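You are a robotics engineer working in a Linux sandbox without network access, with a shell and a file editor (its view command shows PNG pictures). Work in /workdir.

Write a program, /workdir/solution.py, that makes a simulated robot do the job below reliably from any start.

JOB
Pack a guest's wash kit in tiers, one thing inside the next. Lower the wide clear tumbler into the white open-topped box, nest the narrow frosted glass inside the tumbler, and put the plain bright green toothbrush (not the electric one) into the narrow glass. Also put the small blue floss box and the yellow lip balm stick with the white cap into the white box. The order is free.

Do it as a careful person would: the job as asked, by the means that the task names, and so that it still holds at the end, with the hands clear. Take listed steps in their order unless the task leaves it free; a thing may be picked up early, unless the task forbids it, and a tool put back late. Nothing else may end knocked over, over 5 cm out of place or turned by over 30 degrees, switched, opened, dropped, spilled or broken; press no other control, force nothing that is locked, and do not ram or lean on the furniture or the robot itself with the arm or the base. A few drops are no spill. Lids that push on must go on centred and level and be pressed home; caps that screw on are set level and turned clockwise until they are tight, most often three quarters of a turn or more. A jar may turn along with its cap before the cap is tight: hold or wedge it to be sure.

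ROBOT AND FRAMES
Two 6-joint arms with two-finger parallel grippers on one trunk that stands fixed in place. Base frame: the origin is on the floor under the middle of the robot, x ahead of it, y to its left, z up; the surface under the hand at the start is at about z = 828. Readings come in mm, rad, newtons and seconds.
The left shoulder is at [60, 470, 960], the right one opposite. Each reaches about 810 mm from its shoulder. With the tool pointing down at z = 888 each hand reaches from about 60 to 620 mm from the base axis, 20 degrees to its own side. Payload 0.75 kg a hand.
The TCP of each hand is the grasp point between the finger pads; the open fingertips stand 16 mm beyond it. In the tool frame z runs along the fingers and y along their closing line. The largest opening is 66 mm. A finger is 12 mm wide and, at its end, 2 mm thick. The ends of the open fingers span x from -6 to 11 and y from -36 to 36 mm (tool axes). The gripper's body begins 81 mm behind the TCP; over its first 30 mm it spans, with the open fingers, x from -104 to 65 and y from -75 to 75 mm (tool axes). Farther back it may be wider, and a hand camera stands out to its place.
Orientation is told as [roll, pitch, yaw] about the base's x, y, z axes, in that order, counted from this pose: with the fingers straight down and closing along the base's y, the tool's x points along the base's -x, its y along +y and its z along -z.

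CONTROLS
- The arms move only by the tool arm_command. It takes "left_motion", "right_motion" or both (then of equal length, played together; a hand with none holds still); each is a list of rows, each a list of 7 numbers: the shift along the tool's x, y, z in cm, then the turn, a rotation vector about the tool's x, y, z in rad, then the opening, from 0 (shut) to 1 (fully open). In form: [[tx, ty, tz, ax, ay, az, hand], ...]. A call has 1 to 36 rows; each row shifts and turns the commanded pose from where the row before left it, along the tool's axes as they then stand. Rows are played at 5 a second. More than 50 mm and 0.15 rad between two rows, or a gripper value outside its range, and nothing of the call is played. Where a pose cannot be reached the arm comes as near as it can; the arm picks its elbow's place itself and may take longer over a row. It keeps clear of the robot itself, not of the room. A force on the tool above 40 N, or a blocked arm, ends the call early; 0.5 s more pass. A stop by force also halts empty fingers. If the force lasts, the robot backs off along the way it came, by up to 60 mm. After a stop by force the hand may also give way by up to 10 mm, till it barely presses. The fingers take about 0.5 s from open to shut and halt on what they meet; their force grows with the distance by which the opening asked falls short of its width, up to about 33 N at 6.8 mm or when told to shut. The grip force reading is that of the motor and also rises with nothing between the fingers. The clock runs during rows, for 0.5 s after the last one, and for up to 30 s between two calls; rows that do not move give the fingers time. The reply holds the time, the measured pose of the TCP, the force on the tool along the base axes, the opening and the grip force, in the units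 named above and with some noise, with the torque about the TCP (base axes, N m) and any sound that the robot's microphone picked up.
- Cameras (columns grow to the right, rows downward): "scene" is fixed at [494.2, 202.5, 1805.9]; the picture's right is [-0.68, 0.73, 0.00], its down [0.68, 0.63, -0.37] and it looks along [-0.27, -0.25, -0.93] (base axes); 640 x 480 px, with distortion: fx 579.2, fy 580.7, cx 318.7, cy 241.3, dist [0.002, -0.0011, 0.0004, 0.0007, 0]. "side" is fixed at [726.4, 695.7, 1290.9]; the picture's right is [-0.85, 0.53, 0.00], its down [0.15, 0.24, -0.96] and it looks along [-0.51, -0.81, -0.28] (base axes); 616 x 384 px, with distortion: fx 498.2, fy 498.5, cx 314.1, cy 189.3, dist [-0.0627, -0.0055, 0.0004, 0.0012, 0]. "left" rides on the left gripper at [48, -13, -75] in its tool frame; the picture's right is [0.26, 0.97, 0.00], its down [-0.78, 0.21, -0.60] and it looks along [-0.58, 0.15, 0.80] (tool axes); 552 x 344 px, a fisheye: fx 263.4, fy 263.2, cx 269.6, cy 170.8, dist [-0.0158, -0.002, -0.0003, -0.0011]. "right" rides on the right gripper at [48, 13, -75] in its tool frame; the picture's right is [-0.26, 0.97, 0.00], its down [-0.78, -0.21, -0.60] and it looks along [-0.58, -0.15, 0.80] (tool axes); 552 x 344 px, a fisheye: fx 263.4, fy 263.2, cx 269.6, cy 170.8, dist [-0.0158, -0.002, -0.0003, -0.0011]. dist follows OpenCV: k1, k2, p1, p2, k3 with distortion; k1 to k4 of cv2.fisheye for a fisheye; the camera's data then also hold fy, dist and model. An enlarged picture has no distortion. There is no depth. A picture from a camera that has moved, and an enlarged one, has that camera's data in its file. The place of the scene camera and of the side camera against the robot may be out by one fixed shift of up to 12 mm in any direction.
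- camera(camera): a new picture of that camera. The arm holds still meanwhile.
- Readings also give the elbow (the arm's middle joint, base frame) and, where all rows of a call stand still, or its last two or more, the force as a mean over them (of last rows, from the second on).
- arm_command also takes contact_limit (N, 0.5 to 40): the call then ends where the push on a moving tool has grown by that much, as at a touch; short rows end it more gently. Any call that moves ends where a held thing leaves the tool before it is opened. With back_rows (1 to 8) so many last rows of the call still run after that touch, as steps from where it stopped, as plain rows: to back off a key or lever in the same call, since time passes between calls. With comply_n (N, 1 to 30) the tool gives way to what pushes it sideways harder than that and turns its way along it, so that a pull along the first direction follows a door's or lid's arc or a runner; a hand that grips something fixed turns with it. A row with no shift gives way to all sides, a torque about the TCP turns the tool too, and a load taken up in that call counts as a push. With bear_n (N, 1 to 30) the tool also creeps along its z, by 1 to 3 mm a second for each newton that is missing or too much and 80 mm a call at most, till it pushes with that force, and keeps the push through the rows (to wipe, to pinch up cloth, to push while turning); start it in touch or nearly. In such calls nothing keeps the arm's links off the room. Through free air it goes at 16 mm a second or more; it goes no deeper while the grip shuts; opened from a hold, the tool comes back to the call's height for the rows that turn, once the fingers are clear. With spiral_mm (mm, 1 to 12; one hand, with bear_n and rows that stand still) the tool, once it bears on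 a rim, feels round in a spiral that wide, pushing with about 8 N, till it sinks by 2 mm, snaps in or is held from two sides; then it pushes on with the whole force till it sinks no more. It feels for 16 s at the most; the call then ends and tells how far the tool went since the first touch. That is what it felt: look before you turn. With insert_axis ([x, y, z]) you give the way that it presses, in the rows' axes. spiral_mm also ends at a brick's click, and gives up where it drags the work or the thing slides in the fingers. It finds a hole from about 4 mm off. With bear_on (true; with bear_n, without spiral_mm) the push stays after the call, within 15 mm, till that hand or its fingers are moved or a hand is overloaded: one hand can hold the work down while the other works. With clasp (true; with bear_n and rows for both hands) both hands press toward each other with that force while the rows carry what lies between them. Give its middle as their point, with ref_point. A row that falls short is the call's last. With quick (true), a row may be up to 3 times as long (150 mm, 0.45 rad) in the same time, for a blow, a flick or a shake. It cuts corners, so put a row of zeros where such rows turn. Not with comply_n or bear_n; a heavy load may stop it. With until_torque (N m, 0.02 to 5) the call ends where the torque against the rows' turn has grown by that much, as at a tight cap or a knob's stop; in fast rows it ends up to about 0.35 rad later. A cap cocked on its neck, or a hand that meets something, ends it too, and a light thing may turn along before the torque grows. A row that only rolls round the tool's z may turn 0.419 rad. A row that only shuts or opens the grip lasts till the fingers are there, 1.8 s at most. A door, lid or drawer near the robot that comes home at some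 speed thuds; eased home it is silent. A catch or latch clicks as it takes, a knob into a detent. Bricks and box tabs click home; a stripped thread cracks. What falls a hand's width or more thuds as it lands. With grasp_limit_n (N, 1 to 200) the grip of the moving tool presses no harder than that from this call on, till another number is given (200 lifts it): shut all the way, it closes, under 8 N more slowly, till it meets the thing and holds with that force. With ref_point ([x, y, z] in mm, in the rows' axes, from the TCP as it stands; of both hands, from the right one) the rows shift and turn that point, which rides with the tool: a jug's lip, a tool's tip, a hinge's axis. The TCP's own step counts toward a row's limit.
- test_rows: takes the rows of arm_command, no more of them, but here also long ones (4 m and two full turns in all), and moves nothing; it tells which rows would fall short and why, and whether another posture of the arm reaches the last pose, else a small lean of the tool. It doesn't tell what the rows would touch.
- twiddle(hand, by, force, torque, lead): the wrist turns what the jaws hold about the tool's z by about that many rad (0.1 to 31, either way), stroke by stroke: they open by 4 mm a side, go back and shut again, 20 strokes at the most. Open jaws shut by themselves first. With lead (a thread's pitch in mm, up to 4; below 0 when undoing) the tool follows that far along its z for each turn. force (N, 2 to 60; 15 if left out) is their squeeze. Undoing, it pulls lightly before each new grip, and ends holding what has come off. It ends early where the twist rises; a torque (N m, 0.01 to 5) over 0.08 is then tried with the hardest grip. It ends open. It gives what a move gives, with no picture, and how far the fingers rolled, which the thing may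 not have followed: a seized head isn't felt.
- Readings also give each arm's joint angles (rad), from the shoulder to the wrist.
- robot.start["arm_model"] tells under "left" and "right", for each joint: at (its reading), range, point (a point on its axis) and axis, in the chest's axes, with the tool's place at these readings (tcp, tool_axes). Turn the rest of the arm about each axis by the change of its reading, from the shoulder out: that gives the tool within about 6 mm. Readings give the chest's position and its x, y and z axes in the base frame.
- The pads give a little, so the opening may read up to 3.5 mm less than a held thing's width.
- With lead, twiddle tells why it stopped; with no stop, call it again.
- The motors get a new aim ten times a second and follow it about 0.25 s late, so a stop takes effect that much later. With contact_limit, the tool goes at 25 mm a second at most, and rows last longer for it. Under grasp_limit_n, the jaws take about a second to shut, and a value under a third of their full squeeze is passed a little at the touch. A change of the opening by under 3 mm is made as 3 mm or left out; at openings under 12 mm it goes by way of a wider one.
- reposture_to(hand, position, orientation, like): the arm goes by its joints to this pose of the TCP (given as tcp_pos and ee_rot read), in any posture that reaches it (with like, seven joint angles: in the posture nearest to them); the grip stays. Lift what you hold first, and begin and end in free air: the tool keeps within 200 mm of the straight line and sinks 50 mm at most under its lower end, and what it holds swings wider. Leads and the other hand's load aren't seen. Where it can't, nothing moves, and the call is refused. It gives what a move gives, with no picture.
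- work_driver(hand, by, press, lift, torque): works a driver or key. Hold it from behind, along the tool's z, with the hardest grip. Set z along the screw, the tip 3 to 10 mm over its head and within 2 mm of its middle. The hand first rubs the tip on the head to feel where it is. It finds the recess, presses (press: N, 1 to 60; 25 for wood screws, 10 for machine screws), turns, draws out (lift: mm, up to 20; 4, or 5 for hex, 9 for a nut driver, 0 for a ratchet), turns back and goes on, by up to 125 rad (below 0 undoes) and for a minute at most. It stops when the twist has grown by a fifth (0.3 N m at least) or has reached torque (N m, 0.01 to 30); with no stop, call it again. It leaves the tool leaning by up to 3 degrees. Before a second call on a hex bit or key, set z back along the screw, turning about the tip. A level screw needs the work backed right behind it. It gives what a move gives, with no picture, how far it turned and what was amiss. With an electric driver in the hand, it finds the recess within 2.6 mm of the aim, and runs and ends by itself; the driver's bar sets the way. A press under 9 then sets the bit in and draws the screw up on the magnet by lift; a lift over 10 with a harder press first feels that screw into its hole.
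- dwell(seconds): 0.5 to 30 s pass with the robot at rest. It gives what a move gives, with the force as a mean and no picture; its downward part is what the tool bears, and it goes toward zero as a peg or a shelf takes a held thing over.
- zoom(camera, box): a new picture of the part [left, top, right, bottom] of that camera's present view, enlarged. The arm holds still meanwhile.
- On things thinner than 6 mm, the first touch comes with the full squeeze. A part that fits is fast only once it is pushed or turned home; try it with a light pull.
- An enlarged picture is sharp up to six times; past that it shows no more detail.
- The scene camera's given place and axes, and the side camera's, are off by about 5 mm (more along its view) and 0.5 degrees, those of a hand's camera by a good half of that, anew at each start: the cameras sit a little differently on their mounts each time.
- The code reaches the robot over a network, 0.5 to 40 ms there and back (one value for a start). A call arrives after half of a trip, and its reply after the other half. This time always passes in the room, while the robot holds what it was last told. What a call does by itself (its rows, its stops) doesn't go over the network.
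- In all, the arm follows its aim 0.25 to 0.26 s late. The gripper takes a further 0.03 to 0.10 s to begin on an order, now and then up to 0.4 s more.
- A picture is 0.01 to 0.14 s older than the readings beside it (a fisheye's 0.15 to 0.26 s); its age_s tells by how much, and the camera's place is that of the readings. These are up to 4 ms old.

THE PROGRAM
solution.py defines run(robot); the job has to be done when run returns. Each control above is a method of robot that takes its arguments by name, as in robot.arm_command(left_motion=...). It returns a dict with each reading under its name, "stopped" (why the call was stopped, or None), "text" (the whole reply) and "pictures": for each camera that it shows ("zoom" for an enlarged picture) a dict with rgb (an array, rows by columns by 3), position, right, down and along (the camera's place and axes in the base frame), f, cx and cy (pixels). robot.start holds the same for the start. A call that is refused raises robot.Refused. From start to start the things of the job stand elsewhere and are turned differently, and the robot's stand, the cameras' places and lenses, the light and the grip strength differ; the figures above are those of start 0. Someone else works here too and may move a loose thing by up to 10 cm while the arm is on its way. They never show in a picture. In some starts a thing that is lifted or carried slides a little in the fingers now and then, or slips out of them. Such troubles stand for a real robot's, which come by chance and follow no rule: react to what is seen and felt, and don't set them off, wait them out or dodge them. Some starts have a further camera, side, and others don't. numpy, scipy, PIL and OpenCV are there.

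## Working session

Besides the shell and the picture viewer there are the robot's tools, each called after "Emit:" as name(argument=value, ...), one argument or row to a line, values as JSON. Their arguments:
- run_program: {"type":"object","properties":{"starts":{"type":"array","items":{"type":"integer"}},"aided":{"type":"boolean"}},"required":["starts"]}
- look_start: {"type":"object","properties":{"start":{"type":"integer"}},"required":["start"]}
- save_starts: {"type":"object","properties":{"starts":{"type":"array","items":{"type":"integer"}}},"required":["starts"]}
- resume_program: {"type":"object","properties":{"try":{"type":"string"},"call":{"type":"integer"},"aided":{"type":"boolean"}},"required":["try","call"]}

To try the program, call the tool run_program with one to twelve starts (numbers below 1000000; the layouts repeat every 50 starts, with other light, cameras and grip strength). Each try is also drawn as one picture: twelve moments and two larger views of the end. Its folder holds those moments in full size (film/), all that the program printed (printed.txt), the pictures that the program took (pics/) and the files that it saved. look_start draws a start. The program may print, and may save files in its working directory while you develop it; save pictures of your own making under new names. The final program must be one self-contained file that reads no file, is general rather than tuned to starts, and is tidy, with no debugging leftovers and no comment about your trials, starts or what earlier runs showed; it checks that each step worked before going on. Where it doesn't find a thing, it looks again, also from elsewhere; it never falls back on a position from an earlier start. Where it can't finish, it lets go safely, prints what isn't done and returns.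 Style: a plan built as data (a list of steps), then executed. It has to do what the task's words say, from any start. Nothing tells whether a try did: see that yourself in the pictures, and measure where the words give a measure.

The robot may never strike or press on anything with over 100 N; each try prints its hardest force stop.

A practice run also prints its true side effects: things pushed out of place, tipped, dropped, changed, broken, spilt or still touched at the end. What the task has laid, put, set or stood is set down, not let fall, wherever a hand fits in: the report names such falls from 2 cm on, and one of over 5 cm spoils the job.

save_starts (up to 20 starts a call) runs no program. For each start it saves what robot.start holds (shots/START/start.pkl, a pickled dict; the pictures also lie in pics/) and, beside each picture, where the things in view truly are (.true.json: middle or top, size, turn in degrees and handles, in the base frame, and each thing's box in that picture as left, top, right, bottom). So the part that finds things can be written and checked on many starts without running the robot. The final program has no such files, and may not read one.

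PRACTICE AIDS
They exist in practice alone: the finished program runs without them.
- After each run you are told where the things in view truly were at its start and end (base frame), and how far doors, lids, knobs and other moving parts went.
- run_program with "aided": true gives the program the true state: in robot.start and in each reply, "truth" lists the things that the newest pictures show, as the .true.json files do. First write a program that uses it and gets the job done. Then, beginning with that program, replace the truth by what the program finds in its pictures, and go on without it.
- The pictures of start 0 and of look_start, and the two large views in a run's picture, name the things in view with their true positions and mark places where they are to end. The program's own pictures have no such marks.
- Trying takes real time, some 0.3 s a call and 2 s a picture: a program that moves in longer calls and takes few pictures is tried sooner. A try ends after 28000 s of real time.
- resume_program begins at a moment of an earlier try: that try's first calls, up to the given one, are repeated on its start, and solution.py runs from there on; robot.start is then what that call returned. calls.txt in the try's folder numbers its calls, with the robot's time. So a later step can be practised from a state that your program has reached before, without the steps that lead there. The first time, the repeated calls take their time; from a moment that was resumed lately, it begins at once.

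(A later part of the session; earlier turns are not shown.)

```bash
cd /workdir && cat > common.py <<'E'
import json,glob,pickle,sys,os
import numpy as np
NAMES=['rinsing cup','brush box','toothbrush glass','toothbrush','floss box','lip balm','lip balm cap']
def truth(s):
    T={}
    for f in glob.glob(f'shots/{s}/pics/*.true.json'):
        for t in json.load(open(f))['things']: T[t['name']]=t
    return T
def start(s): return pickle.load(open(f'shots/{s}/start.pkl','rb'))
def starts(): return sorted(int(x) for x in os.listdir('shots'))
E
mkdir -p v; python3 - <<'E'
from common import *
import cv2
import matplotlib
E
python3 - <<'E'
from common import *
import cv2
for s in starts():
    T=truth(s); d=start(s)
    print(s,'side' in d['pictures'],' | '.join(f"{n[:9]} {T[n]['centre'][0]:.0f},{T[n]['centre'][1]:.0f},{T[n]['yaw']:.0f}" if n in T else 'MISSING' for n in NAMES[:6]), T['brush box']['foot_top_z'])
for k in range(0,40,6):
    ims=[start(s)['pictures']['scene']['rgb'] for s in range(k,min(k+6,40))]
    while len(ims)<6: ims.append(np.zeros_like(ims[0]))
    m=np.vstack([np.hstack(ims[:3]),np.hstack(ims[3:])])
    cv2.imwrite(f'v/m{k}.png',m[...,::-1])
E
```

```text
0 True rinsing c 306,235,-5 | brush box 502,63,-3 | toothbrus 581,-44,89 | toothbrus 284,-20,-90 | floss box 364,116,-149 | lip balm 330,-110,-90 [828.0, 953.0]
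1 True rinsing c 491,191,-144 | brush box 444,19,-171 | toothbrus 541,-140,34 | toothbrus 334,-70,-90 | floss box 324,104,10 | lip balm 380,-160,-90 [828.0, 953.0]
2 True rinsing c 484,103,-48 | brush box 472,-55,49 | toothbrus 547,-195,126 | toothbrus 334,-170,-90 | floss box 294,94,154 | lip balm 380,-260,-90 [828.0, 953.0]
3 True rinsing c 367,171,-68 | brush box 508,31,160 | toothbrus 462,-151,166 | toothbrus 334,-70,-90 | floss box 370,87,3 | lip balm 380,-160,-90 [828.0, 953.0]
4 True rinsing c 330,58,25 | brush box 517,-13,-130 | toothbrus 417,-289,118 | toothbrus 284,-120,-90 | floss box 286,-27,142 | lip balm 330,-210,-90 [828.0, 953.0]
5 True rinsing c 336,-18,70 | brush box 553,3,-166 | toothbrus 573,-166,110 | toothbrus 334,-120,-90 | floss box 380,163,-132 | lip balm 380,-210,-90 [828.0, 953.0]
6 True rinsing c 445,155,76 | brush box 613,-21,78 | toothbrus 500,-253,10 | toothbrus 384,-120,-90 | floss box 367,129,-78 | lip balm 430,-210,-90 [828.0, 953.0]
7 True rinsing c 511,195,-46 | brush box 621,44,-168 | toothbrus 660,-146,-141 | toothbrus 384,-20,-90 | floss box 399,42,-21 | lip balm 430,-110,-90 [828.0, 953.0]
8 True rinsing c 390,-21,-66 | brush box 596,-60,-94 | toothbrus 486,-89,-10 | toothbrus 334,-120,-90 | floss box 329,131,9 | lip balm 380,-210,-90 [828.0, 953.0]
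9 True rinsing c 396,232,-17 | brush box 540,64,162 | toothbrus 486,-181,138 | toothbrus 334,-70,-90 | floss box 286,144,98 | lip balm 380,-160,-90 [828.0, 953.0]
10 True rinsing c 372,43,-81 | brush box 569,-44,-155 | toothbrus 439,-171,-41 | toothbrus 334,-70,-90 | floss box 342,146,-91 | lip balm 380,-160,-90 [828.0, 953.0]
11 True rinsing c 539,180,94 | brush box 587,48,-2 | toothbrus 515,-216,-68 | toothbrus 384,-20,-90 | floss box 468,260,-19 | lip balm 430,-110,-90 [828.0, 953.0]
12 True rinsing c 356,-31,-126 | brush box 513,-63,-60 | toothbrus 561,-216,126 | toothbrus 284,-120,-90 | floss box 285,56,33 | lip balm 330,-210,-90 [828.0, 953.0]
13 True rinsing c 362,247,10 | brush box 567,-128,97 | toothbrus 678,-170,154 | toothbrus 384,-70,-90 | floss box 452,86,-33 | lip balm 430,-160,-90 [828.0, 953.0]
14 True rinsing c 400,255,44 | brush box 355,82,-21 | toothbrus 590,-97,-47 | toothbrus 284,-20,-90 | floss box 251,316,170 | lip balm 330,-110,-90 [828.0, 953.0]
15 True rinsing c 304,92,94 | brush box 561,38,4 | toothbrus 434,-218,-50 | toothbrus 334,-70,-90 | floss box 314,238,-39 | lip balm 380,-160,-90 [828.0, 953.0]
16 True rinsing c 490,180,-75 | brush box 537,-50,157 | toothbrus 474,-239,-150 | toothbrus 334,-120,-90 | floss box 288,20,173 | lip balm 380,-210,-90 [828.0, 953.0]
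17 True rinsing c 412,152,-158 | brush box 494,-11,177 | toothbrus 414,-204,-43 | toothbrus 284,-20,-90 | floss box 318,72,-35 | lip balm 330,-110,-90 [828.0, 953.0]
18 True rinsing c 357,233,23 | brush box 598,45,80 | toothbrus 533,-160,116 | toothbrus 334,-70,-90 | floss box 335,89,13 | lip balm 380,-160,-90 [828.0, 953.0]
19 True rinsing c 425,75,-179 | brush box 576,-20,2 | toothbrus 483,-341,11 | toothbrus 334,-120,-90 | floss box 326,49,164 | lip balm 380,-210,-90 [828.0, 953.0]
20 True rinsing c 438,263,-123 | brush box 569,-72,-143 | toothbrus 546,-199,-80 | toothbrus 334,-20,-90 | floss box 313,155,-45 | lip balm 380,-110,-90 [828.0, 953.0]
21 True rinsing c 358,230,-176 | brush box 378,23,18 | toothbrus 504,-189,43 | toothbrus 334,-70,-90 | floss box 410,121,-3 | lip balm 380,-160,-90 [828.0, 953.0]
22 True rinsing c 502,175,-2 | brush box 476,25,168 | toothbrus 415,-209,85 | toothbrus 334,-70,-90 | floss box 317,31,-48 | lip balm 380,-160,-90 [828.0, 953.0]
23 True rinsing c 413,254,-11 | brush box 501,10,-161 | toothbrus 579,-151,-48 | toothbrus 284,-20,-90 | floss box 306,275,-170 | lip balm 330,-110,-90 [828.0, 953.0]
24 True rinsing c 564,181,-83 | brush box 580,4,-56 | toothbrus 573,-204,93 | toothbrus 384,-70,-90 | floss box 409,263,88 | lip balm 430,-160,-90 [828.0, 953.0]
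25 True rinsing c 416,203,31 | brush box 545,-73,-67 | toothbrus 452,-224,103 | toothbrus 284,-70,-90 | floss box 278,30,86 | lip balm 330,-160,-90 [828.0, 953.0]
26 True rinsing c 379,242,115 | brush box 521,-25,70 | toothbrus 502,-228,-125 | toothbrus 334,-70,-90 | floss box 374,69,-79 | lip balm 380,-160,-90 [828.0, 953.0]
27 True rinsing c 405,181,24 | brush box 563,-4,124 | toothbrus 570,-152,-8 | toothbrus 334,-120,-90 | floss box 298,196,85 | lip balm 380,-210,-90 [828.0, 953.0]
28 True rinsing c 407,195,-106 | brush box 571,58,13 | toothbrus 593,-146,-123 | toothbrus 334,-70,-90 | floss box 413,91,-134 | lip balm 380,-160,-90 [828.0, 953.0]
29 True rinsing c 404,38,-168 | brush box 589,-18,-74 | toothbrus 430,-123,177 | toothbrus 334,-70,-90 | floss box 325,150,-105 | lip balm 380,-160,-90 [828.0, 953.0]
30 True rinsing c 278,223,90 | brush box 479,-41,-51 | toothbrus 491,-261,-80 | toothbrus 284,-70,-90 | floss box 290,83,-65 | lip balm 330,-160,-90 [828.0, 953.0]
31 True rinsing c 388,143,80 | brush box 611,-132,38 | toothbrus 534,-276,-44 | toothbrus 384,-70,-90 | floss box 448,60,-172 | lip balm 430,-160,-90 [828.0, 953.0]
32 True rinsing c 447,153,-156 | brush box 441,-24,4 | toothbrus 474,-345,-126 | toothbrus 334,-120,-90 | floss box 343,110,164 | lip balm 380,-210,-90 [828.0, 953.0]
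33 True rinsing c 474,104,-74 | brush box 532,-73,-67 | toothbrus 504,-316,69 | toothbrus 334,-120,-90 | floss box 371,188,1 | lip balm 380,-210,-90 [828.0, 953.0]
34 True rinsing c 286,23,135 | brush box 450,-6,-141 | toothbrus 496,-201,-46 | toothbrus 284,-120,-90 | floss box 281,182,123 | lip balm 330,-210,-90 [828.0, 953.0]
35 True rinsing c 317,70,-124 | brush box 606,-17,90 | toothbrus 574,-219,152 | toothbrus 334,-120,-90 | floss box 297,-72,13 | lip balm 380,-210,-90 [828.0, 953.0]
36 True rinsing c 355,26,78 | brush box 509,43,-163 | toothbrus 590,-189,89 | toothbrus 334,-70,-90 | floss box 336,245,-14 | lip balm 380,-160,-90 [828.0, 953.0]
37 True rinsing c 503,146,29 | brush box 456,11,4 | toothbrus 531,-93,-132 | toothbrus 384,-70,-90 | floss box 390,120,-152 | lip balm 430,-160,-90 [828.0, 953.0]
38 True rinsing c 388,148,160 | brush box 578,41,-98 | toothbrus 572,-86,24 | toothbrus 334,-20,-90 | floss box 338,271,-83 | lip balm 380,-110,-90 [828.0, 953.0]
39 True rinsing c 400,248,-3 | brush box 533,-59,157 | toothbrus 615,-204,179 | toothbrus 334,-70,-90 | floss box 409,151,-172 | lip balm 380,-160,-90 [828.0, 953.0]Traceback (most recent call last):
  File "<stdin>", line 3, in <module>
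ModuleNotFoundError: No module named 'matplotlib'
```

View /workdir/v/m0.png

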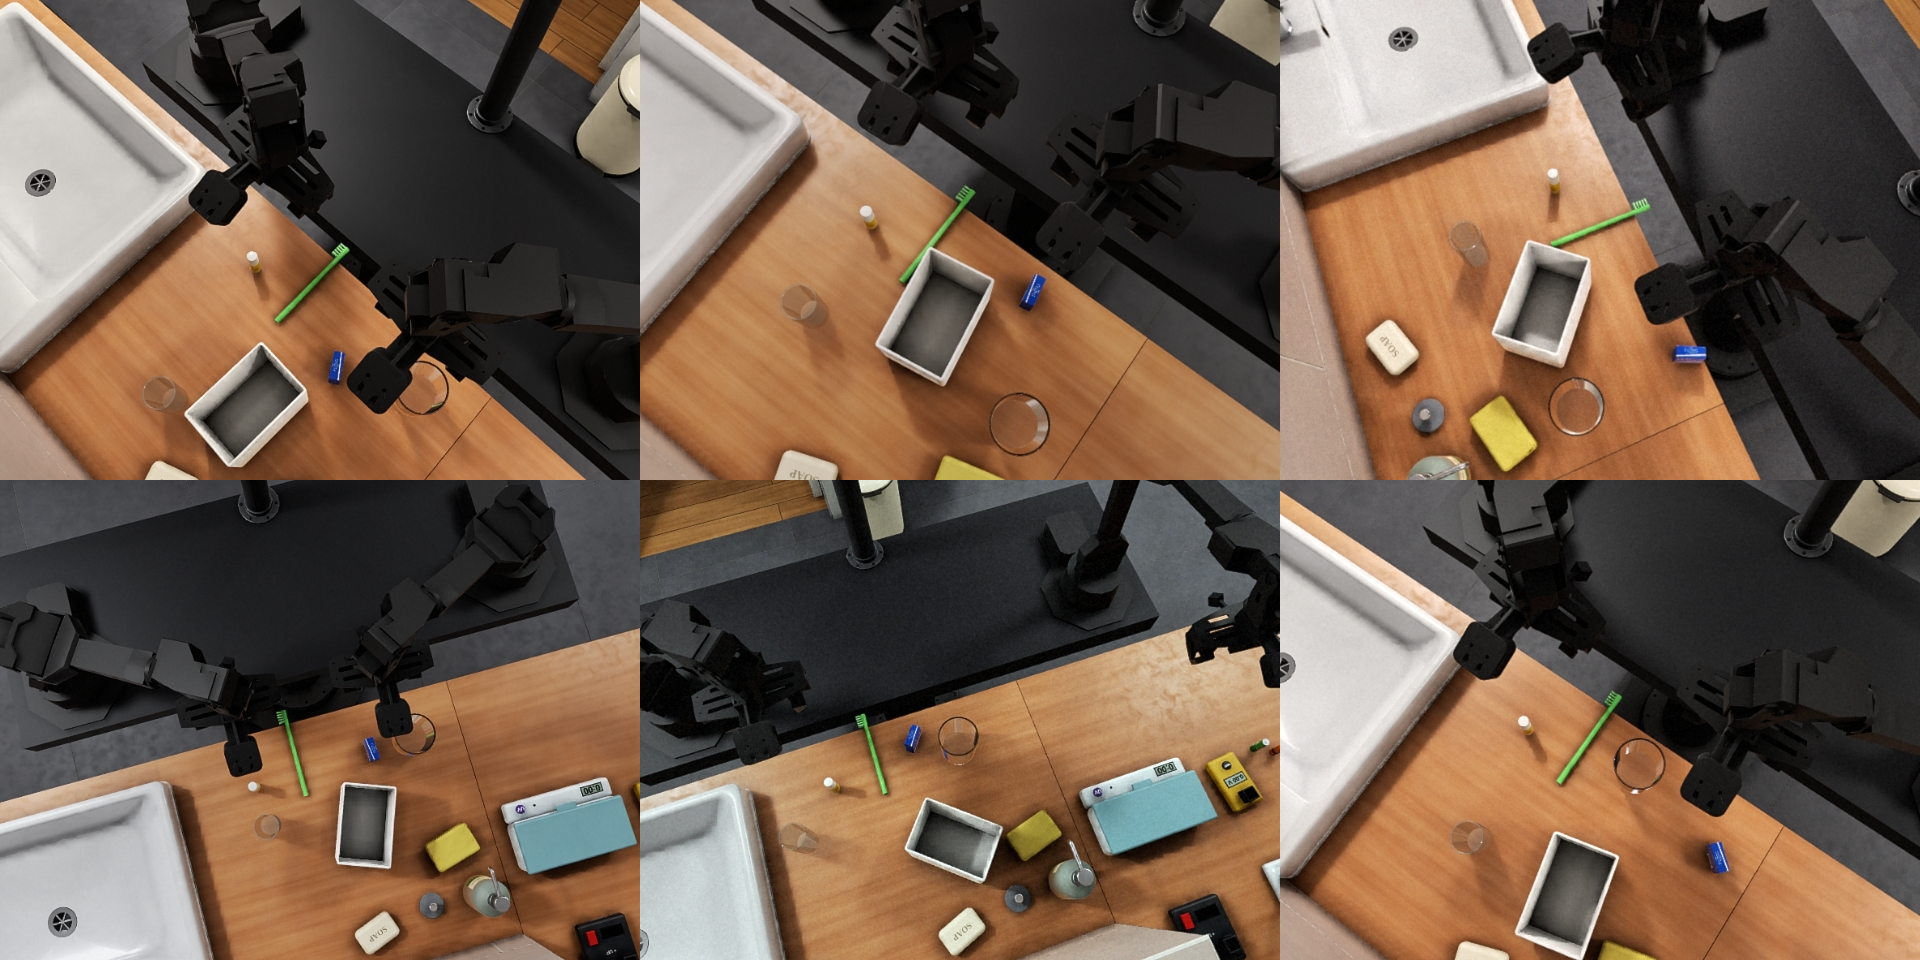

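View /workdir/v/m6.png

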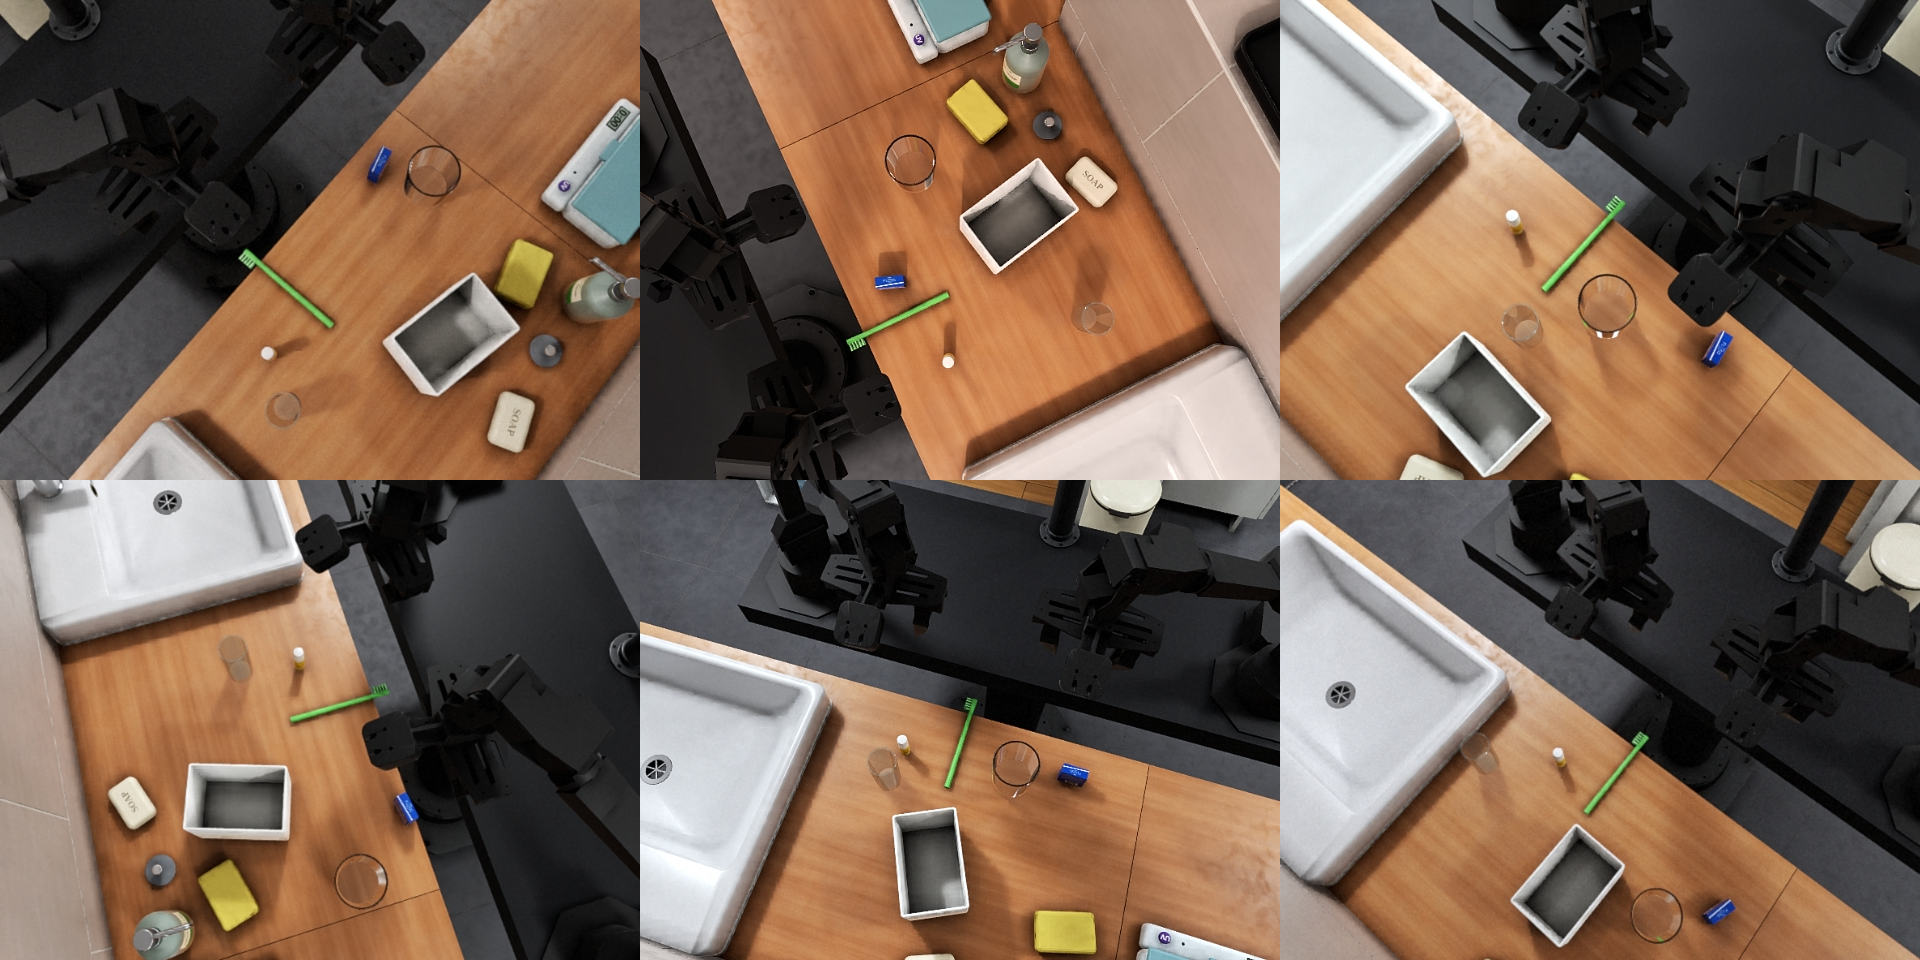

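```bash
cd /workdir && cat > solution.py <<'E'
import numpy as np, pickle
from scipy.spatial.transform import Rotation as Rot
R0=np.diag([-1.,1,-1])
def pose(r,h): return np.array(r[h+'_tcp_pos']), Rot.from_euler('xyz',r[h+'_ee_rot']).as_matrix()@R0
def rows(p,R,p1,R1,g,step=30,ang=0.12):
    rv=Rot.from_matrix(R.T@R1).as_rotvec()
    n=int(max(1,np.ceil(np.linalg.norm(p1-p)/step),np.ceil(np.linalg.norm(rv)/ang)))
    out=[];Rc=R.copy()
    for i in range(n):
        out.append([*(Rc.T@(p1-p)/n/10),*(rv/n),g]); Rc=Rc@Rot.from_rotvec(rv/n).as_matrix()
    return [[float(x) for x in r] for r in out]
def run(robot):
    log=[]
    r=robot.start
    print(r.keys())
    p,R=pose(r,'left')
    def go(p1,e,g):
        nonlocal p,R,r
        p1=np.array(p1,float);R1=Rot.from_euler('xyz',e,degrees=True).as_matrix()@R0
        r=robot.arm_command(left_motion=rows(p,R,p1,R1,g))
        p,R=p1,R1
        print('cmd',p1,e,'got',r['left_tcp_pos'],np.degrees(r['left_ee_rot']).round(1),r['left_gripper_width'],r['left_contact_force'],r['clock'],r['stopped'],list(r.get('pictures',{})))
        log.append(r)
    def shot():
        for c in ['side','scene']:
            cam=robot.start['pictures'][c]
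            q=np.array(r['left_tcp_pos'])+[0,0,70]-cam['position']
            z=q@cam['along'];u=cam['cx']+cam['f']*(q@cam['right'])/z;v=cam['cy']+cam['f']*(q@cam['down'])/z
            w=cam['f']*170/z
            H,W=cam['rgb'].shape[:2]
            log.append(robot.zoom(camera=c,box=[int(max(0,u-w)),int(max(0,v-w*.75)),int(min(W,u+w)),int(min(H,v+w*.75))]))
        log.append(robot.camera(camera='left'))
    go([400,200,1080],[0,0,55],1); print(r['text'])
    shot()
    go([400,200,1080],[0,0,55],0.27); shot()
    go([400,200,1080],[0,0,-35],1); shot()
    go([400,200,1080],[0,0,-35],0); shot()
    for i in range(3):
        r=robot.arm_command(left_motion=[[0,0,0,0,0,0,0]]); print(r['left_tcp_pos'],r['left_ee_rot'],r['clock'])
    print(robot.test_rows(left_motion=[[-30,0,0,0,0,0,0]]))
    print(log[-2]['text'])
    pickle.dump(log,open('log.pkl','wb'))
E
```

```text
(no output)
```

Emit:
run_program(
  starts=[0],
  aided=true,
)

```text
start 0: the program ran to its end; ended at 10 s after 20 calls; force stops 0; side effects: none; picture: runs/003_start0/film.png
truly, at the start (base frame, mm): rinsing cup middle [306.0, 235.0, 874.0], turned -5.0 degrees; brush box middle [502.0, 63.0, 890.0], turned -3.0 degrees; toothbrush glass middle [581.0, -44.0, 881.0], turned 89.0 degrees; toothbrush middle [284.0, -20.0, 833.0], turned -90.0 degrees; floss box middle [364.0, 116.0, 853.0], turned -149.0 degrees; lip balm middle [330.0, -110.0, 856.0], turned -90.0 degrees; lip balm cap middle [330.0, -110.0, 881.0], turned -90.0 degrees; soap dispenser pump middle [638.0, 270.0, 988.0], slid to -0.0 (shut 0.0, open 14.0); cleaning sponge middle [550.0, 240.0, 843.0]; ultraviolet box start button middle [513.0, 390.0, 861.0], slid to -0.0 (shut 0.0, open 3.0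); soap dispenser middle [650.0, 270.0, 895.0], turned -90.0 degrees
truly, at the end (base frame, mm): rinsing cup middle [306.0, 235.0, 874.0], turned -5.0 degrees; brush box middle [502.0, 63.0, 890.0], turned -3.0 degrees; toothbrush glass middle [581.0, -44.0, 881.0], turned 89.0 degrees; toothbrush middle [284.0, -20.0, 833.0], turned -90.0 degrees; floss box middle [364.0, 116.0, 853.0], turned -149.0 degrees; lip balm middle [330.0, -110.0, 856.0], turned -90.0 degrees; lip balm cap middle [330.0, -110.0, 881.0], turned -90.0 degrees; soap dispenser pump middle [638.0, 270.0, 988.0], slid to -0.0 (shut 0.0, open 14.0); cleaning sponge middle [550.0, 240.0, 843.0]; ultraviolet box start button middle [513.0, 390.0, 861.0], slid to -0.0 (shut 0.0, open 3.0); soap dispenser middle [650.0, 270.0, 895.0], turned -90.0 degrees; ultraviolet box lid middle [584.0, 470.0, 885.0], turned to -0.0 degrees (shut 0.0, open 100.0); ultraviolet box middle [566.0, 470.0, 853.0], turned -90.0 degrees; soap bar middle [670.0, 50.0, 841.0], turned -70.0 degrees
truly, parts that move: soap dispenser pump slides from 0 (shut) to 14 (open) mm: -0 at the start, -0 to -0 on the way, -0 at the end; ultraviolet box start button slides from 0 (shut) to 3 (open) mm: -0 at the start, -0 to -0 on the way, -0 at the end; ultraviolet box lid turns from 0 (shut) to 100 (open) degrees: -0 at the start, -0 to -0 on the way, -0 at the end
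 by 220.0 mm and 0.0 rad; no clear posture reaches the last pose from here)', 'left hand would fall short': 'row 1 (row 1: the arm is stretched; short by 220.0 mm and 0.0 rad; no clear posture reaches the last pose from here)', 'truth': [{'name': 'rinsing cup', 'centre': [306.0, 235.0, 874.0], 'size': [80.0, 78.0, 92.0], 'yaw': -5.0, 'tilt': 0, 'foot_top_z': [828.0, 920.0]}, {'name': 'brush box', 'centre': [502.0, 63.0, 890.0], 'size': [150.0, 100.0, 125.0], 'yaw': -3.0, 'tilt': 0, 'foot_top_z': [828.0, 953.0]}, {'name': 'toothbrush glass', 'centre': [581.0, -44.0, 881.0], 'size': [50.0, 50.0, 105.0], 'yaw': 89.0, 'tilt': 0, 'foot_top_z': [828.0, 933.0]}, {'name': 'toothbrush', 'centre': [284.0, -20.0, 833.0], 'size': [19.0, 10.0, 188.0], 'yaw': -90.0, 'tilt': 90, 'foot_top_z': [828.0, 838.0]}, {'name': 'floss box', 'centre': [364.0, 116.0, 853.0], 'size': [45.0, 18.0, 50.0], 'yaw': -149.0, 'tilt': 0, 'foot_top_z': [828.0, 878.0]}, {'name': 'lip balm', 'centre': [330.0, -110.0, 856.0], 'size': [17.0, 17.0, 55.0], 'yaw': -90.0, 'tilt': 0, 'foot_top_z': [828.0, 883.0]}, {'name': 'lip balm cap', 'centre': [330.0, -110.0, 881.0], 'size': [18.0, 18.0, 26.0], 'yaw': -90.0, 'tilt': 0, 'foot_top_z': [868.0, 894.0]}, {'name': 'soap dispenser pump', 'centre': [638.0, 270.0, 988.0], 'handles': [[650.0, 270.0, 996.0]], 'moves': 'slides', 'axis': [0.0, 0.0, -1.0], 'now': -0.0, 'shut_open': [0.0, 14.0]}, {'name': 'cleaning sponge', 'centre': [550.0, 240.0, 843.0], 'corners': [[589.0, 204.0, 843.0], [566.0, 291.0, 843.0], [511.0, 276.0, 843.0], [534.0, 189.0, 843.0]], 'top_z': 858.0}, {'name': 'ultraviolet box start button', 'centre': [513.0, 390.0, 861.0], 'handles': [[513.0, 390.0, 863.0]], 'moves': 'slides', 'axis': [0.0, 0.0, -1.0], 'now': -0.0, 'shut_open': [0.0, 3.0]}, {'name': 'soap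 dispenser', 'centre': [650.0, 270.0, 895.0], 'size': [68.0, 68.0, 134.0], 'yaw': -90.0, 'tilt': 0, 'foot_top_z': [828.0, 962.0]}, {'name': 'ultraviolet box lid', 'centre': [584.0, 470.0, 885.0], 'handles': [[528.0, 470.0, 886.0]], 'moves': 'turns', 'axis': [0.0, 1.0, 0.0], 'pivot': [635.0, 470.0, 880.0], 'now': -0.0, 'shut_open': [0.0, 100.0]}, {'name': 'ultraviolet box', 'centre': [566.0, 470.0, 853.0], 'size': [220.0, 138.0, 50.0], 'yaw': -90.0, 'tilt': 0, 'foot_top_z': [828.0, 878.0]}, {'name': 'soap bar', 'centre': [670.0, 50.0, 841.0], 'size': [78.0, 50.0, 26.0], 'yaw': -70.0, 'tilt': 0, 'foot_top_z': [828.0, 854.0]}], 'pictures': {}}
2.07 times; it has an f, cx and cy of its own
```

```bash
cd /workdir && ls runs/003_start0 runs/003_start0/pics runs/003_start0/film; cut -c1-900 runs/003_start0/printed.txt; cat runs/003_start0/calls.txt | cut -c1-200
```

```text
runs/003_start0:
calls.txt
film
film.png
log.pkl
pics
printed.txt
solution.py

runs/003_start0/film:
00_0s.png
01_0s.png
02_0s.png
03_7s.png
04_7s.png
05_7s.png
06_7s.png
07_7s.png
08_7s.png
09_10s.png
10_10s.png
11_10s.png

runs/003_start0/pics:
000_left.json
000_left.png
000_right.json
000_right.png
000_scene.json
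000_scene.png
000_side.json
000_side.png
002_zoom.json
002_zoom.png
003_zoom.json
003_zoom.png
004_left.json
004_left.png
006_zoom.json
006_zoom.png
007_zoom.json
007_zoom.png
008_left.json
008_left.png
011_zoom.json
011_zoom.png
012_zoom.json
012_zoom.png
013_left.json
013_left.png
015_zoom.json
015_zoom.png
016_zoom.json
016_zoom.png
017_left.json
017_left.png
dict_keys(['stopped', 'text', 'clock', 'left_tcp_pos', 'left_ee_rot', 'left_contact_force', 'left_wrist_torque', 'left_gripper_width', 'left_finger_force', 'left_joint angles', 'left_elbow', 'right_tcp_pos', 'right_ee_rot', 'right_contact_force', 'right_wrist_torque', 'right_gripper_width', 'right_finger_force', 'right_joint angles', 'right_elbow', 'chest position', 'chest axes', 'truth', 'pictures', 'arm_model'])
cmd [ 400.  200. 1080.] [0, 0, 55] got [397.4, 200.8, 1081.8] [ 0.3  0.  54.7] 65.9 [-10.4, 7.4, -5.3] 2.5 None []
clock: 2.5
left_tcp_pos: [397.4, 200.8, 1081.8]
left_ee_rot: [0.005, 0.0, 0.955]
left_contact_force: [-10.4, 7.4, -5.3]
left_wrist_torque: [0.33, 0.26, -0.01]
left_gripper_width: 65.9
left_finger_force: 0.1
left_joint angles: [0.674, 0.265, 0.0, 1.145, 0.002, 1.735, 1.627]
left_elbow: [167.0, 385.0, 1234.0]
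right_tcp_pos: [283.3, -61.6, 1137.0]
right_ee_rot: [-0.014, 0.009, 0.003]
right_contact_force: [-6.6, -11.3, -10.8]
right_wrist_torque: [0.26, -0.12, 0.01]
right_gripper_width: 65.9
right_finger_force: 0.1
right_joint angles: [1.07, 0.578, 0.0, 0.438, 0.002, 2.143, 1.066]
right_elbow: [162.9, -281.7, 1179.0]
left joints allow a turn about the tool's z of: [4.538, -1.396]
chest position: [0.2, -0.1, 960.2]
chest axes: [[1.0, 0.0, 0.0], [0.0, 1.0, 0.0], [0.0, 0.0, 1.0]]
cmd [ 400.  200. 1080.] [0, 0, 55] got [398.2, 200.5, 1082.0] [ 0.   0.1 54.8] 18.4 [-10.1, 6.7, -6.1] 3.6 None []
cmd [ 400.  200. 1080.] [0, 0, -35] got [400.0, 199.8, 1081.3] [ -0.1  -0.3 -34.7] 65.9 [7.8, -5.6, 7.6] 7.0 None []
cmd [ 400.  200. 1080.] [0, 0, -35] got [399.7, 200.0, 1081.1] [ -0.1  -0.2 -35. ] 0.0 [5.9, -6.6, 7.5] 8.2 None []
[399.7, 200.1, 1080.9] [-0.002, -0.001, -0.611] 8.9
[399.3, 200.1, 1080.8] [-0.002, -0.001, -0.611] 9.6
[399.2, 200.2, 1080.7] [-0.002, -0.001, -0.611] 10.3
{'stopped': None, 'text': 'left hand would fall short: row 1 (row 1: the arm is stretched; short by 220.0 mm and 0.0 rad; no clear posture reaches the last pose from here)', 'left hand would fall short': 'row 1 (row 1: the arm is stretched; short by 220.0 mm and 0.0 rad; no clear posture reaches the last pose from here)', 'truth': [{'name': 'rinsing cup', 'centre': [306.0, 235.0, 874.0], 'size': [80.0, 78.0, 92.0], 'yaw': -5.0, 'tilt': 0, 'foot_top_z': [828.0, 920.0]}, {'name': 'brush box', 'centre': [502.0, 63.0, 890.0], 'size': [150.0, 100.0, 125.0], 'yaw': -3.0, 'tilt': 0, 'foot_top_z': [828.0, 953.0]}, {'name': 'toothbrush glass', 'centre': [581.0, -44.0, 881.0], 'size': [50.0, 50.0, 105.0], 'yaw': 89.0, 'tilt': 0, 'foot_top_z': [828.0, 933.0]}, {'name': 'toothbrush', 'centre': [284.0, -20.0, 833.0], 'size':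 [19.0, 10.0, 188.0], 'yaw': -90.0, 'tilt': 90, 'foot_top_z': [828.0, 838.0]}
2.07 times; it has an f, cx and cy of its own
1 2.5 s arm_command
2 2.5 s zoom
3 2.5 s zoom
4 2.5 s camera
5 3.6 s arm_command
6 3.6 s zoom
7 3.7 s zoom
8 3.7 s camera
9 7.0 s arm_command
10 7.0 s zoom
11 7.0 s zoom
12 7.0 s camera
13 8.2 s arm_command
14 8.2 s zoom
15 8.2 s zoom
16 8.2 s camera
17 8.9 s arm_command
18 9.6 s arm_command
19 10.3 s arm_command
20 10.3 s test_rows
```

```bash
cd /workdir && cat > mont.py <<'E'
import sys,cv2,numpy as np
def mont(ims,cols,out,w=None):
    if w: ims=[cv2.resize(i,(w,int(i.shape[0]*w/i.shape[1])),interpolation=cv2.INTER_AREA if w<i.shape[1] else cv2.INTER_CUBIC) for i in ims]
    H=max(i.shape[0] for i in ims);W=max(i.shape[1] for i in ims)
    rows=(len(ims)+cols-1)//cols
    m=np.zeros((H*rows,W*cols,3),np.uint8)
    for k,i in enumerate(ims):
        if i.ndim==2: i=cv2.cvtColor(i,cv2.COLOR_GRAY2BGR)
        m[k//cols*H:k//cols*H+i.shape[0],k%cols*W:k%cols*W+i.shape[1]]=i
    cv2.imwrite(out,m)
if __name__=='__main__':
    out,cols,w=sys.argv[1],int(sys.argv[2]),int(sys.argv[3])
    ims=[]
    for f in sys.argv[4:]:
        i=cv2.imread(f); cv2.putText(i,f.split('/')[-1][:-4],(5,18),0,0.6,(0,255,255),2); ims.append(i)
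    mont(ims,cols,out,w or None)
E
cd runs/003_start0/pics; cat 002_zoom.json; python3 - <<'E'
import cv2,numpy as np,sys
sys.path.insert(0,'/workdir')
from mont import mont
ims=[cv2.imread(f) for f in ['002_zoom.png','006_zoom.png','011_zoom.png','015_zoom.png']]
print([i.shape for i in ims])
ims=[(255*(i/255.)**0.55).astype(np.uint8) for i in ims]
mont(ims,2,'/workdir/v/a.png',760)
ims=[cv2.imread(f) for f in ['004_left.png','008_left.png','013_left.png','017_left.png']]
mont(ims,2,'/workdir/v/b.png',760)
E
```

```text
{"position": [726.4, 695.7, 1290.9], "right": [-0.8459, 0.5333, 0.0], "down": [0.1497, 0.2374, -0.9598], "along": [-0.5119, -0.8119, -0.2806], "f": 910.4, "cx": 287.9, "cy": 244.1, "age_s": 0.09}[(385, 616, 3), (385, 616, 3), (385, 616, 3), (385, 616, 3)]
```

View /workdir/v/a.png

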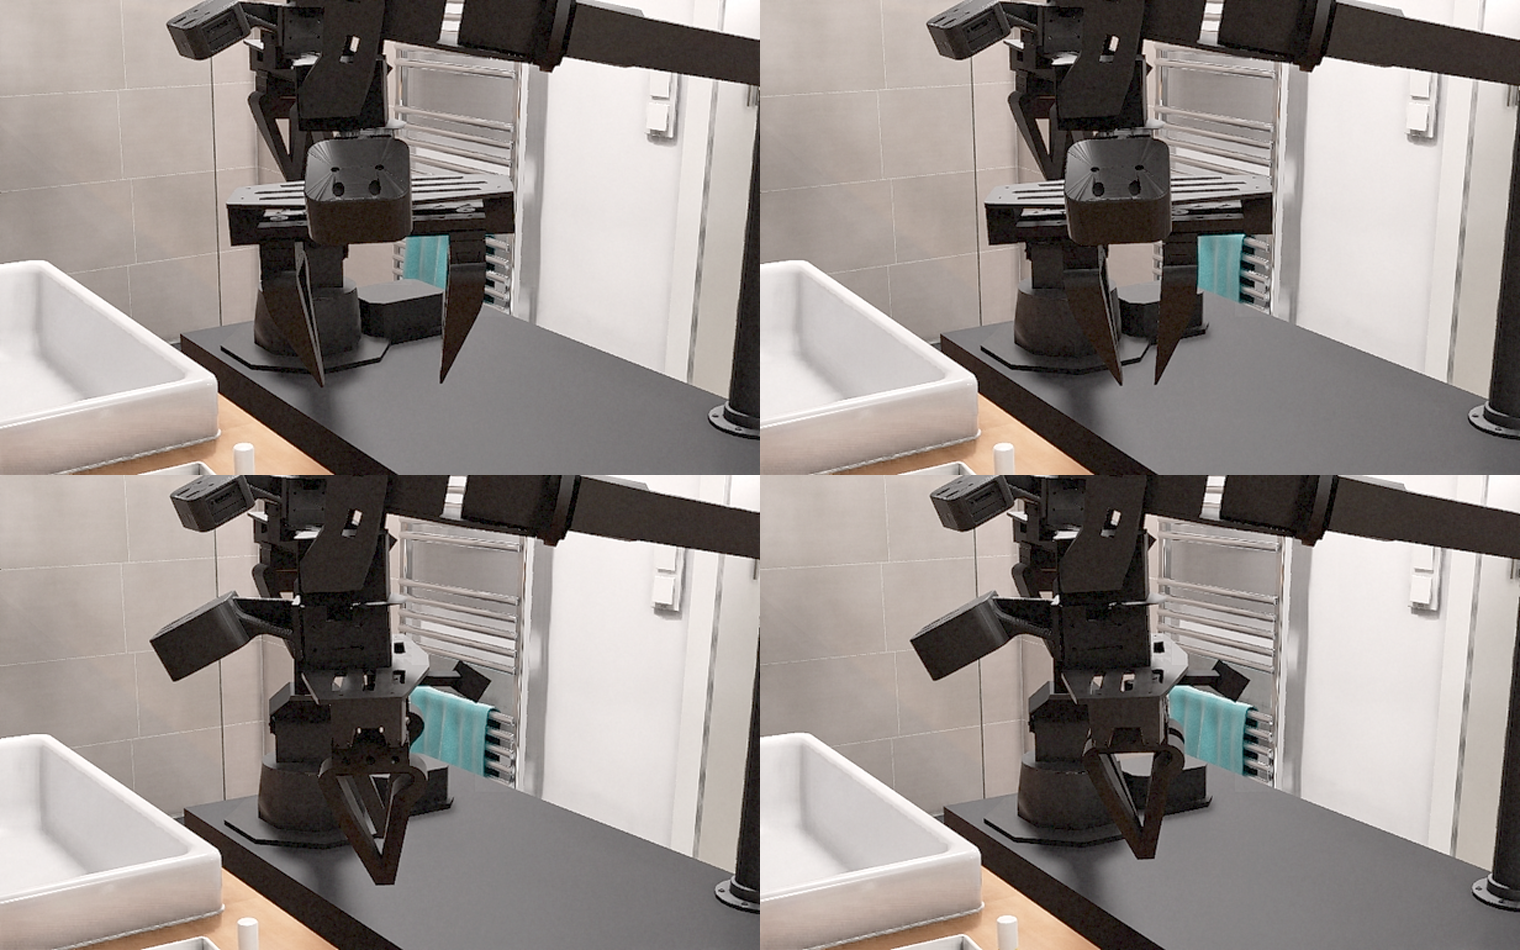

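View /workdir/v/b.png

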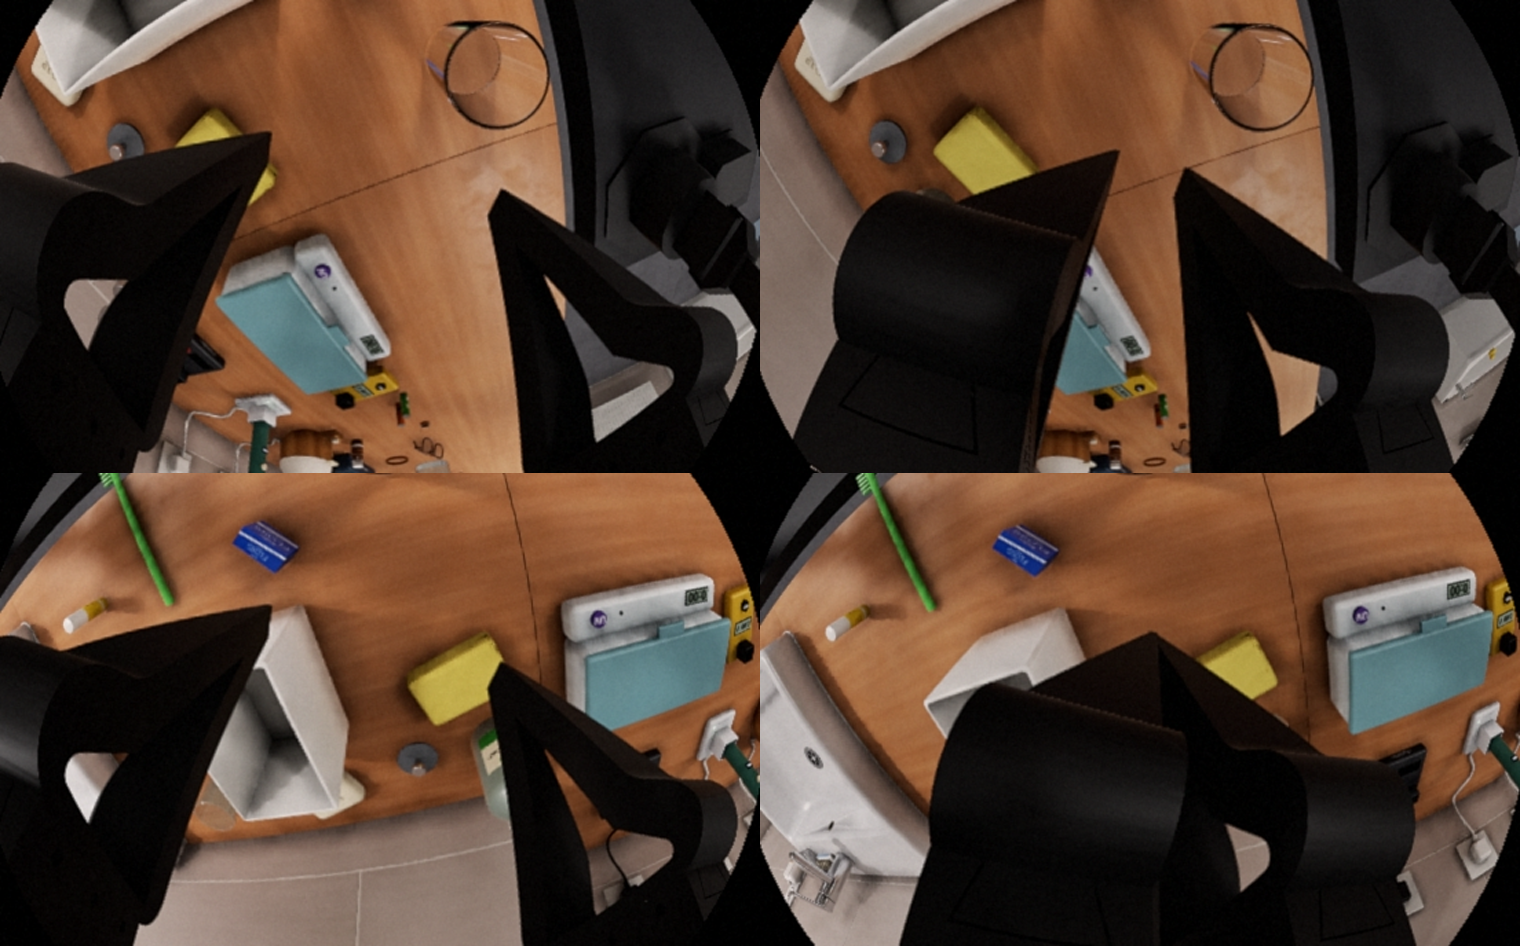

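```bash
cd /workdir && cat > xlib.py <<'E'
import numpy as np, pickle, cv2
from scipy.spatial.transform import Rotation as Rot
R0=np.diag([-1.,1,-1])
SH={'left':np.array([60,470,960.]),'right':np.array([60,-470,960.])}
def pose(r,h): return np.array(r[h+'_tcp_pos']), Rot.from_euler('xyz',r[h+'_ee_rot']).as_matrix()@R0
def ori(yaw,tilt=0,roll=0):
    return Rot.from_euler('ZYX',[yaw,-tilt,roll],degrees=True).as_matrix()@R0
def rows(p,R,p1,R1,g,step=30,ang=0.12):
    rv=Rot.from_matrix(R.T@R1).as_rotvec()
    n=int(max(1,np.ceil(np.linalg.norm(p1-p)/step),np.ceil(np.linalg.norm(rv)/ang)))
    out=[];Rc=R.copy()
    for i in range(n):
        out.append([*(Rc.T@(p1-p)/n/10),*(rv/n),g]); Rc=Rc@Rot.from_rotvec(rv/n).as_matrix()
    return [[float(x) for x in r] for r in out]
class X:
    def __init__(s,robot):
        s.robot=robot; s.r=robot.start; s.log=[('start',robot.start)]
        s.cmd={h:pose(s.r,h) for h in SH}; s.g={h:s.r[h+'_gripper_width']/66 for h in SH}
        s.T={t['name']:t for t in s.r.get('truth',[])}
    def note(s,tag,r):
        s.r=r if 'left_tcp_pos' in r else s.r; s.log.append((tag,r))
        for t in r.get('truth',[]): s.T[t['name']]=t
    def go(s,h,p1=None,R1=None,g=None,step=30,still=0,quiet=False,**kw):
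        p,R=s.cmd[h]
        p1=p if p1 is None else np.array(p1,float); R1=R if R1 is None else R1
        if g is not None: s.g[h]=g
        rr=rows(p,R,p1,R1,min(1,s.g[h]),step)+[[0,0,0,0,0,0,min(1,s.g[h])]]*still
        for k in range(0,len(rr),36):
            r=s.robot.arm_command(**{h+'_motion':rr[k:k+36]},**kw); s.note('go',r)
            if r['stopped']: break
        s.cmd[h]=pose(r,h) if r['stopped'] else (p1,R1)
        if not quiet:
            pm,Rm=pose(r,h)
            print(len(s.log)-1,h,'cmd',p1.round(0),'err',(pm-p1).round(1),np.degrees(Rot.from_matrix(Rm@R1.T).as_rotvec()).round(1),'w',r[h+'_gripper_width'],r[h+'_finger_force'],'F',r[h+'_contact_force'],'t',r['clock'],r['stopped'],'reach',round(np.linalg.norm(p1-200*R1[:,2]-SH[h])))
        return r
    def cam(s,c):
        r=s.robot.camera(camera=c); s.note('cam',r); return r
    def zoom(s,c,P,half):
        cam=s.robot.start['pictures'][c] if c in s.robot.start['pictures'] else s.cam(c)['pictures'][c]
        q=np.array(P,float)-cam['position']
        z=q@cam['along'];u=cam['cx']+cam['f']*(q@cam['right'])/z;v=cam['cy']+cam['f']*(q@cam['down'])/z
        w=cam['f']*half/z
        H,W=cam['rgb'].shape[:2]
        b=[int(max(0,u-w)),int(max(0,v-w*.75)),int(min(W,u+w)),int(min(H,v+w*.75))]
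        if b[2]-b[0]<10 or b[3]-b[1]<10: return None
        r=s.robot.zoom(camera=c,box=b); s.note('zoom',r); return r
    def show(s,*names):
        for n in names:
            t=s.T[n]; print('     ',n,t['centre'],'yaw',t['yaw'],'tilt',t['tilt'],t['foot_top_z'])
    def save(s): pickle.dump(s.log,open('log.pkl','wb'))
E
cat > e1.py <<'E'
def run(robot):
    x=X(robot)
    for n,hf in [('brush box',130),('rinsing cup',80),('toothbrush glass',80),('toothbrush',130),('floss box',60),('lip balm',60)]:
        x.zoom('scene',x.T[n]['centre'],hf); x.zoom('side',x.T[n]['centre'],hf)
    b=x.T['brush box']; c=np.array(b['centre']); a=np.radians(b['yaw'])
    u=np.array([np.cos(a),np.sin(a),0]); w=np.array([-u[1],u[0],0])
    # right short wall
    G=c-u*73+w*15; G[2]=945
    R=ori(b['yaw']-90,42)
    x.go('right',G+[-15,-15,50],R,0.6); x.cam('right'); x.zoom('side',G,130)
    x.go('right',G,step=15); x.cam('right'); x.zoom('side',G,130); x.show('brush box')
    x.go('right',g=0,still=3); x.cam('right'); x.zoom('side',G,130); x.show('brush box')
    x.go('right',G+[0,0,20],step=10,still=3); x.cam('right'); x.zoom('side',G,160); x.show('brush box')
    x.go('right',G+[-60,-100,20],step=10,still=3); x.cam('right'); x.cam('side'); x.show('brush box')
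    x.go('right',G+[-60,-100,0],step=10,still=3); x.cam('scene'); x.show('brush box')
    x.go('right',g=0.5,still=3)
    x.go('right',G+[-90,-100,100]); x.cam('scene'); x.show('brush box')
    x.save()
E
cat xlib.py e1.py > solution.py
```

```text
(no output)
```

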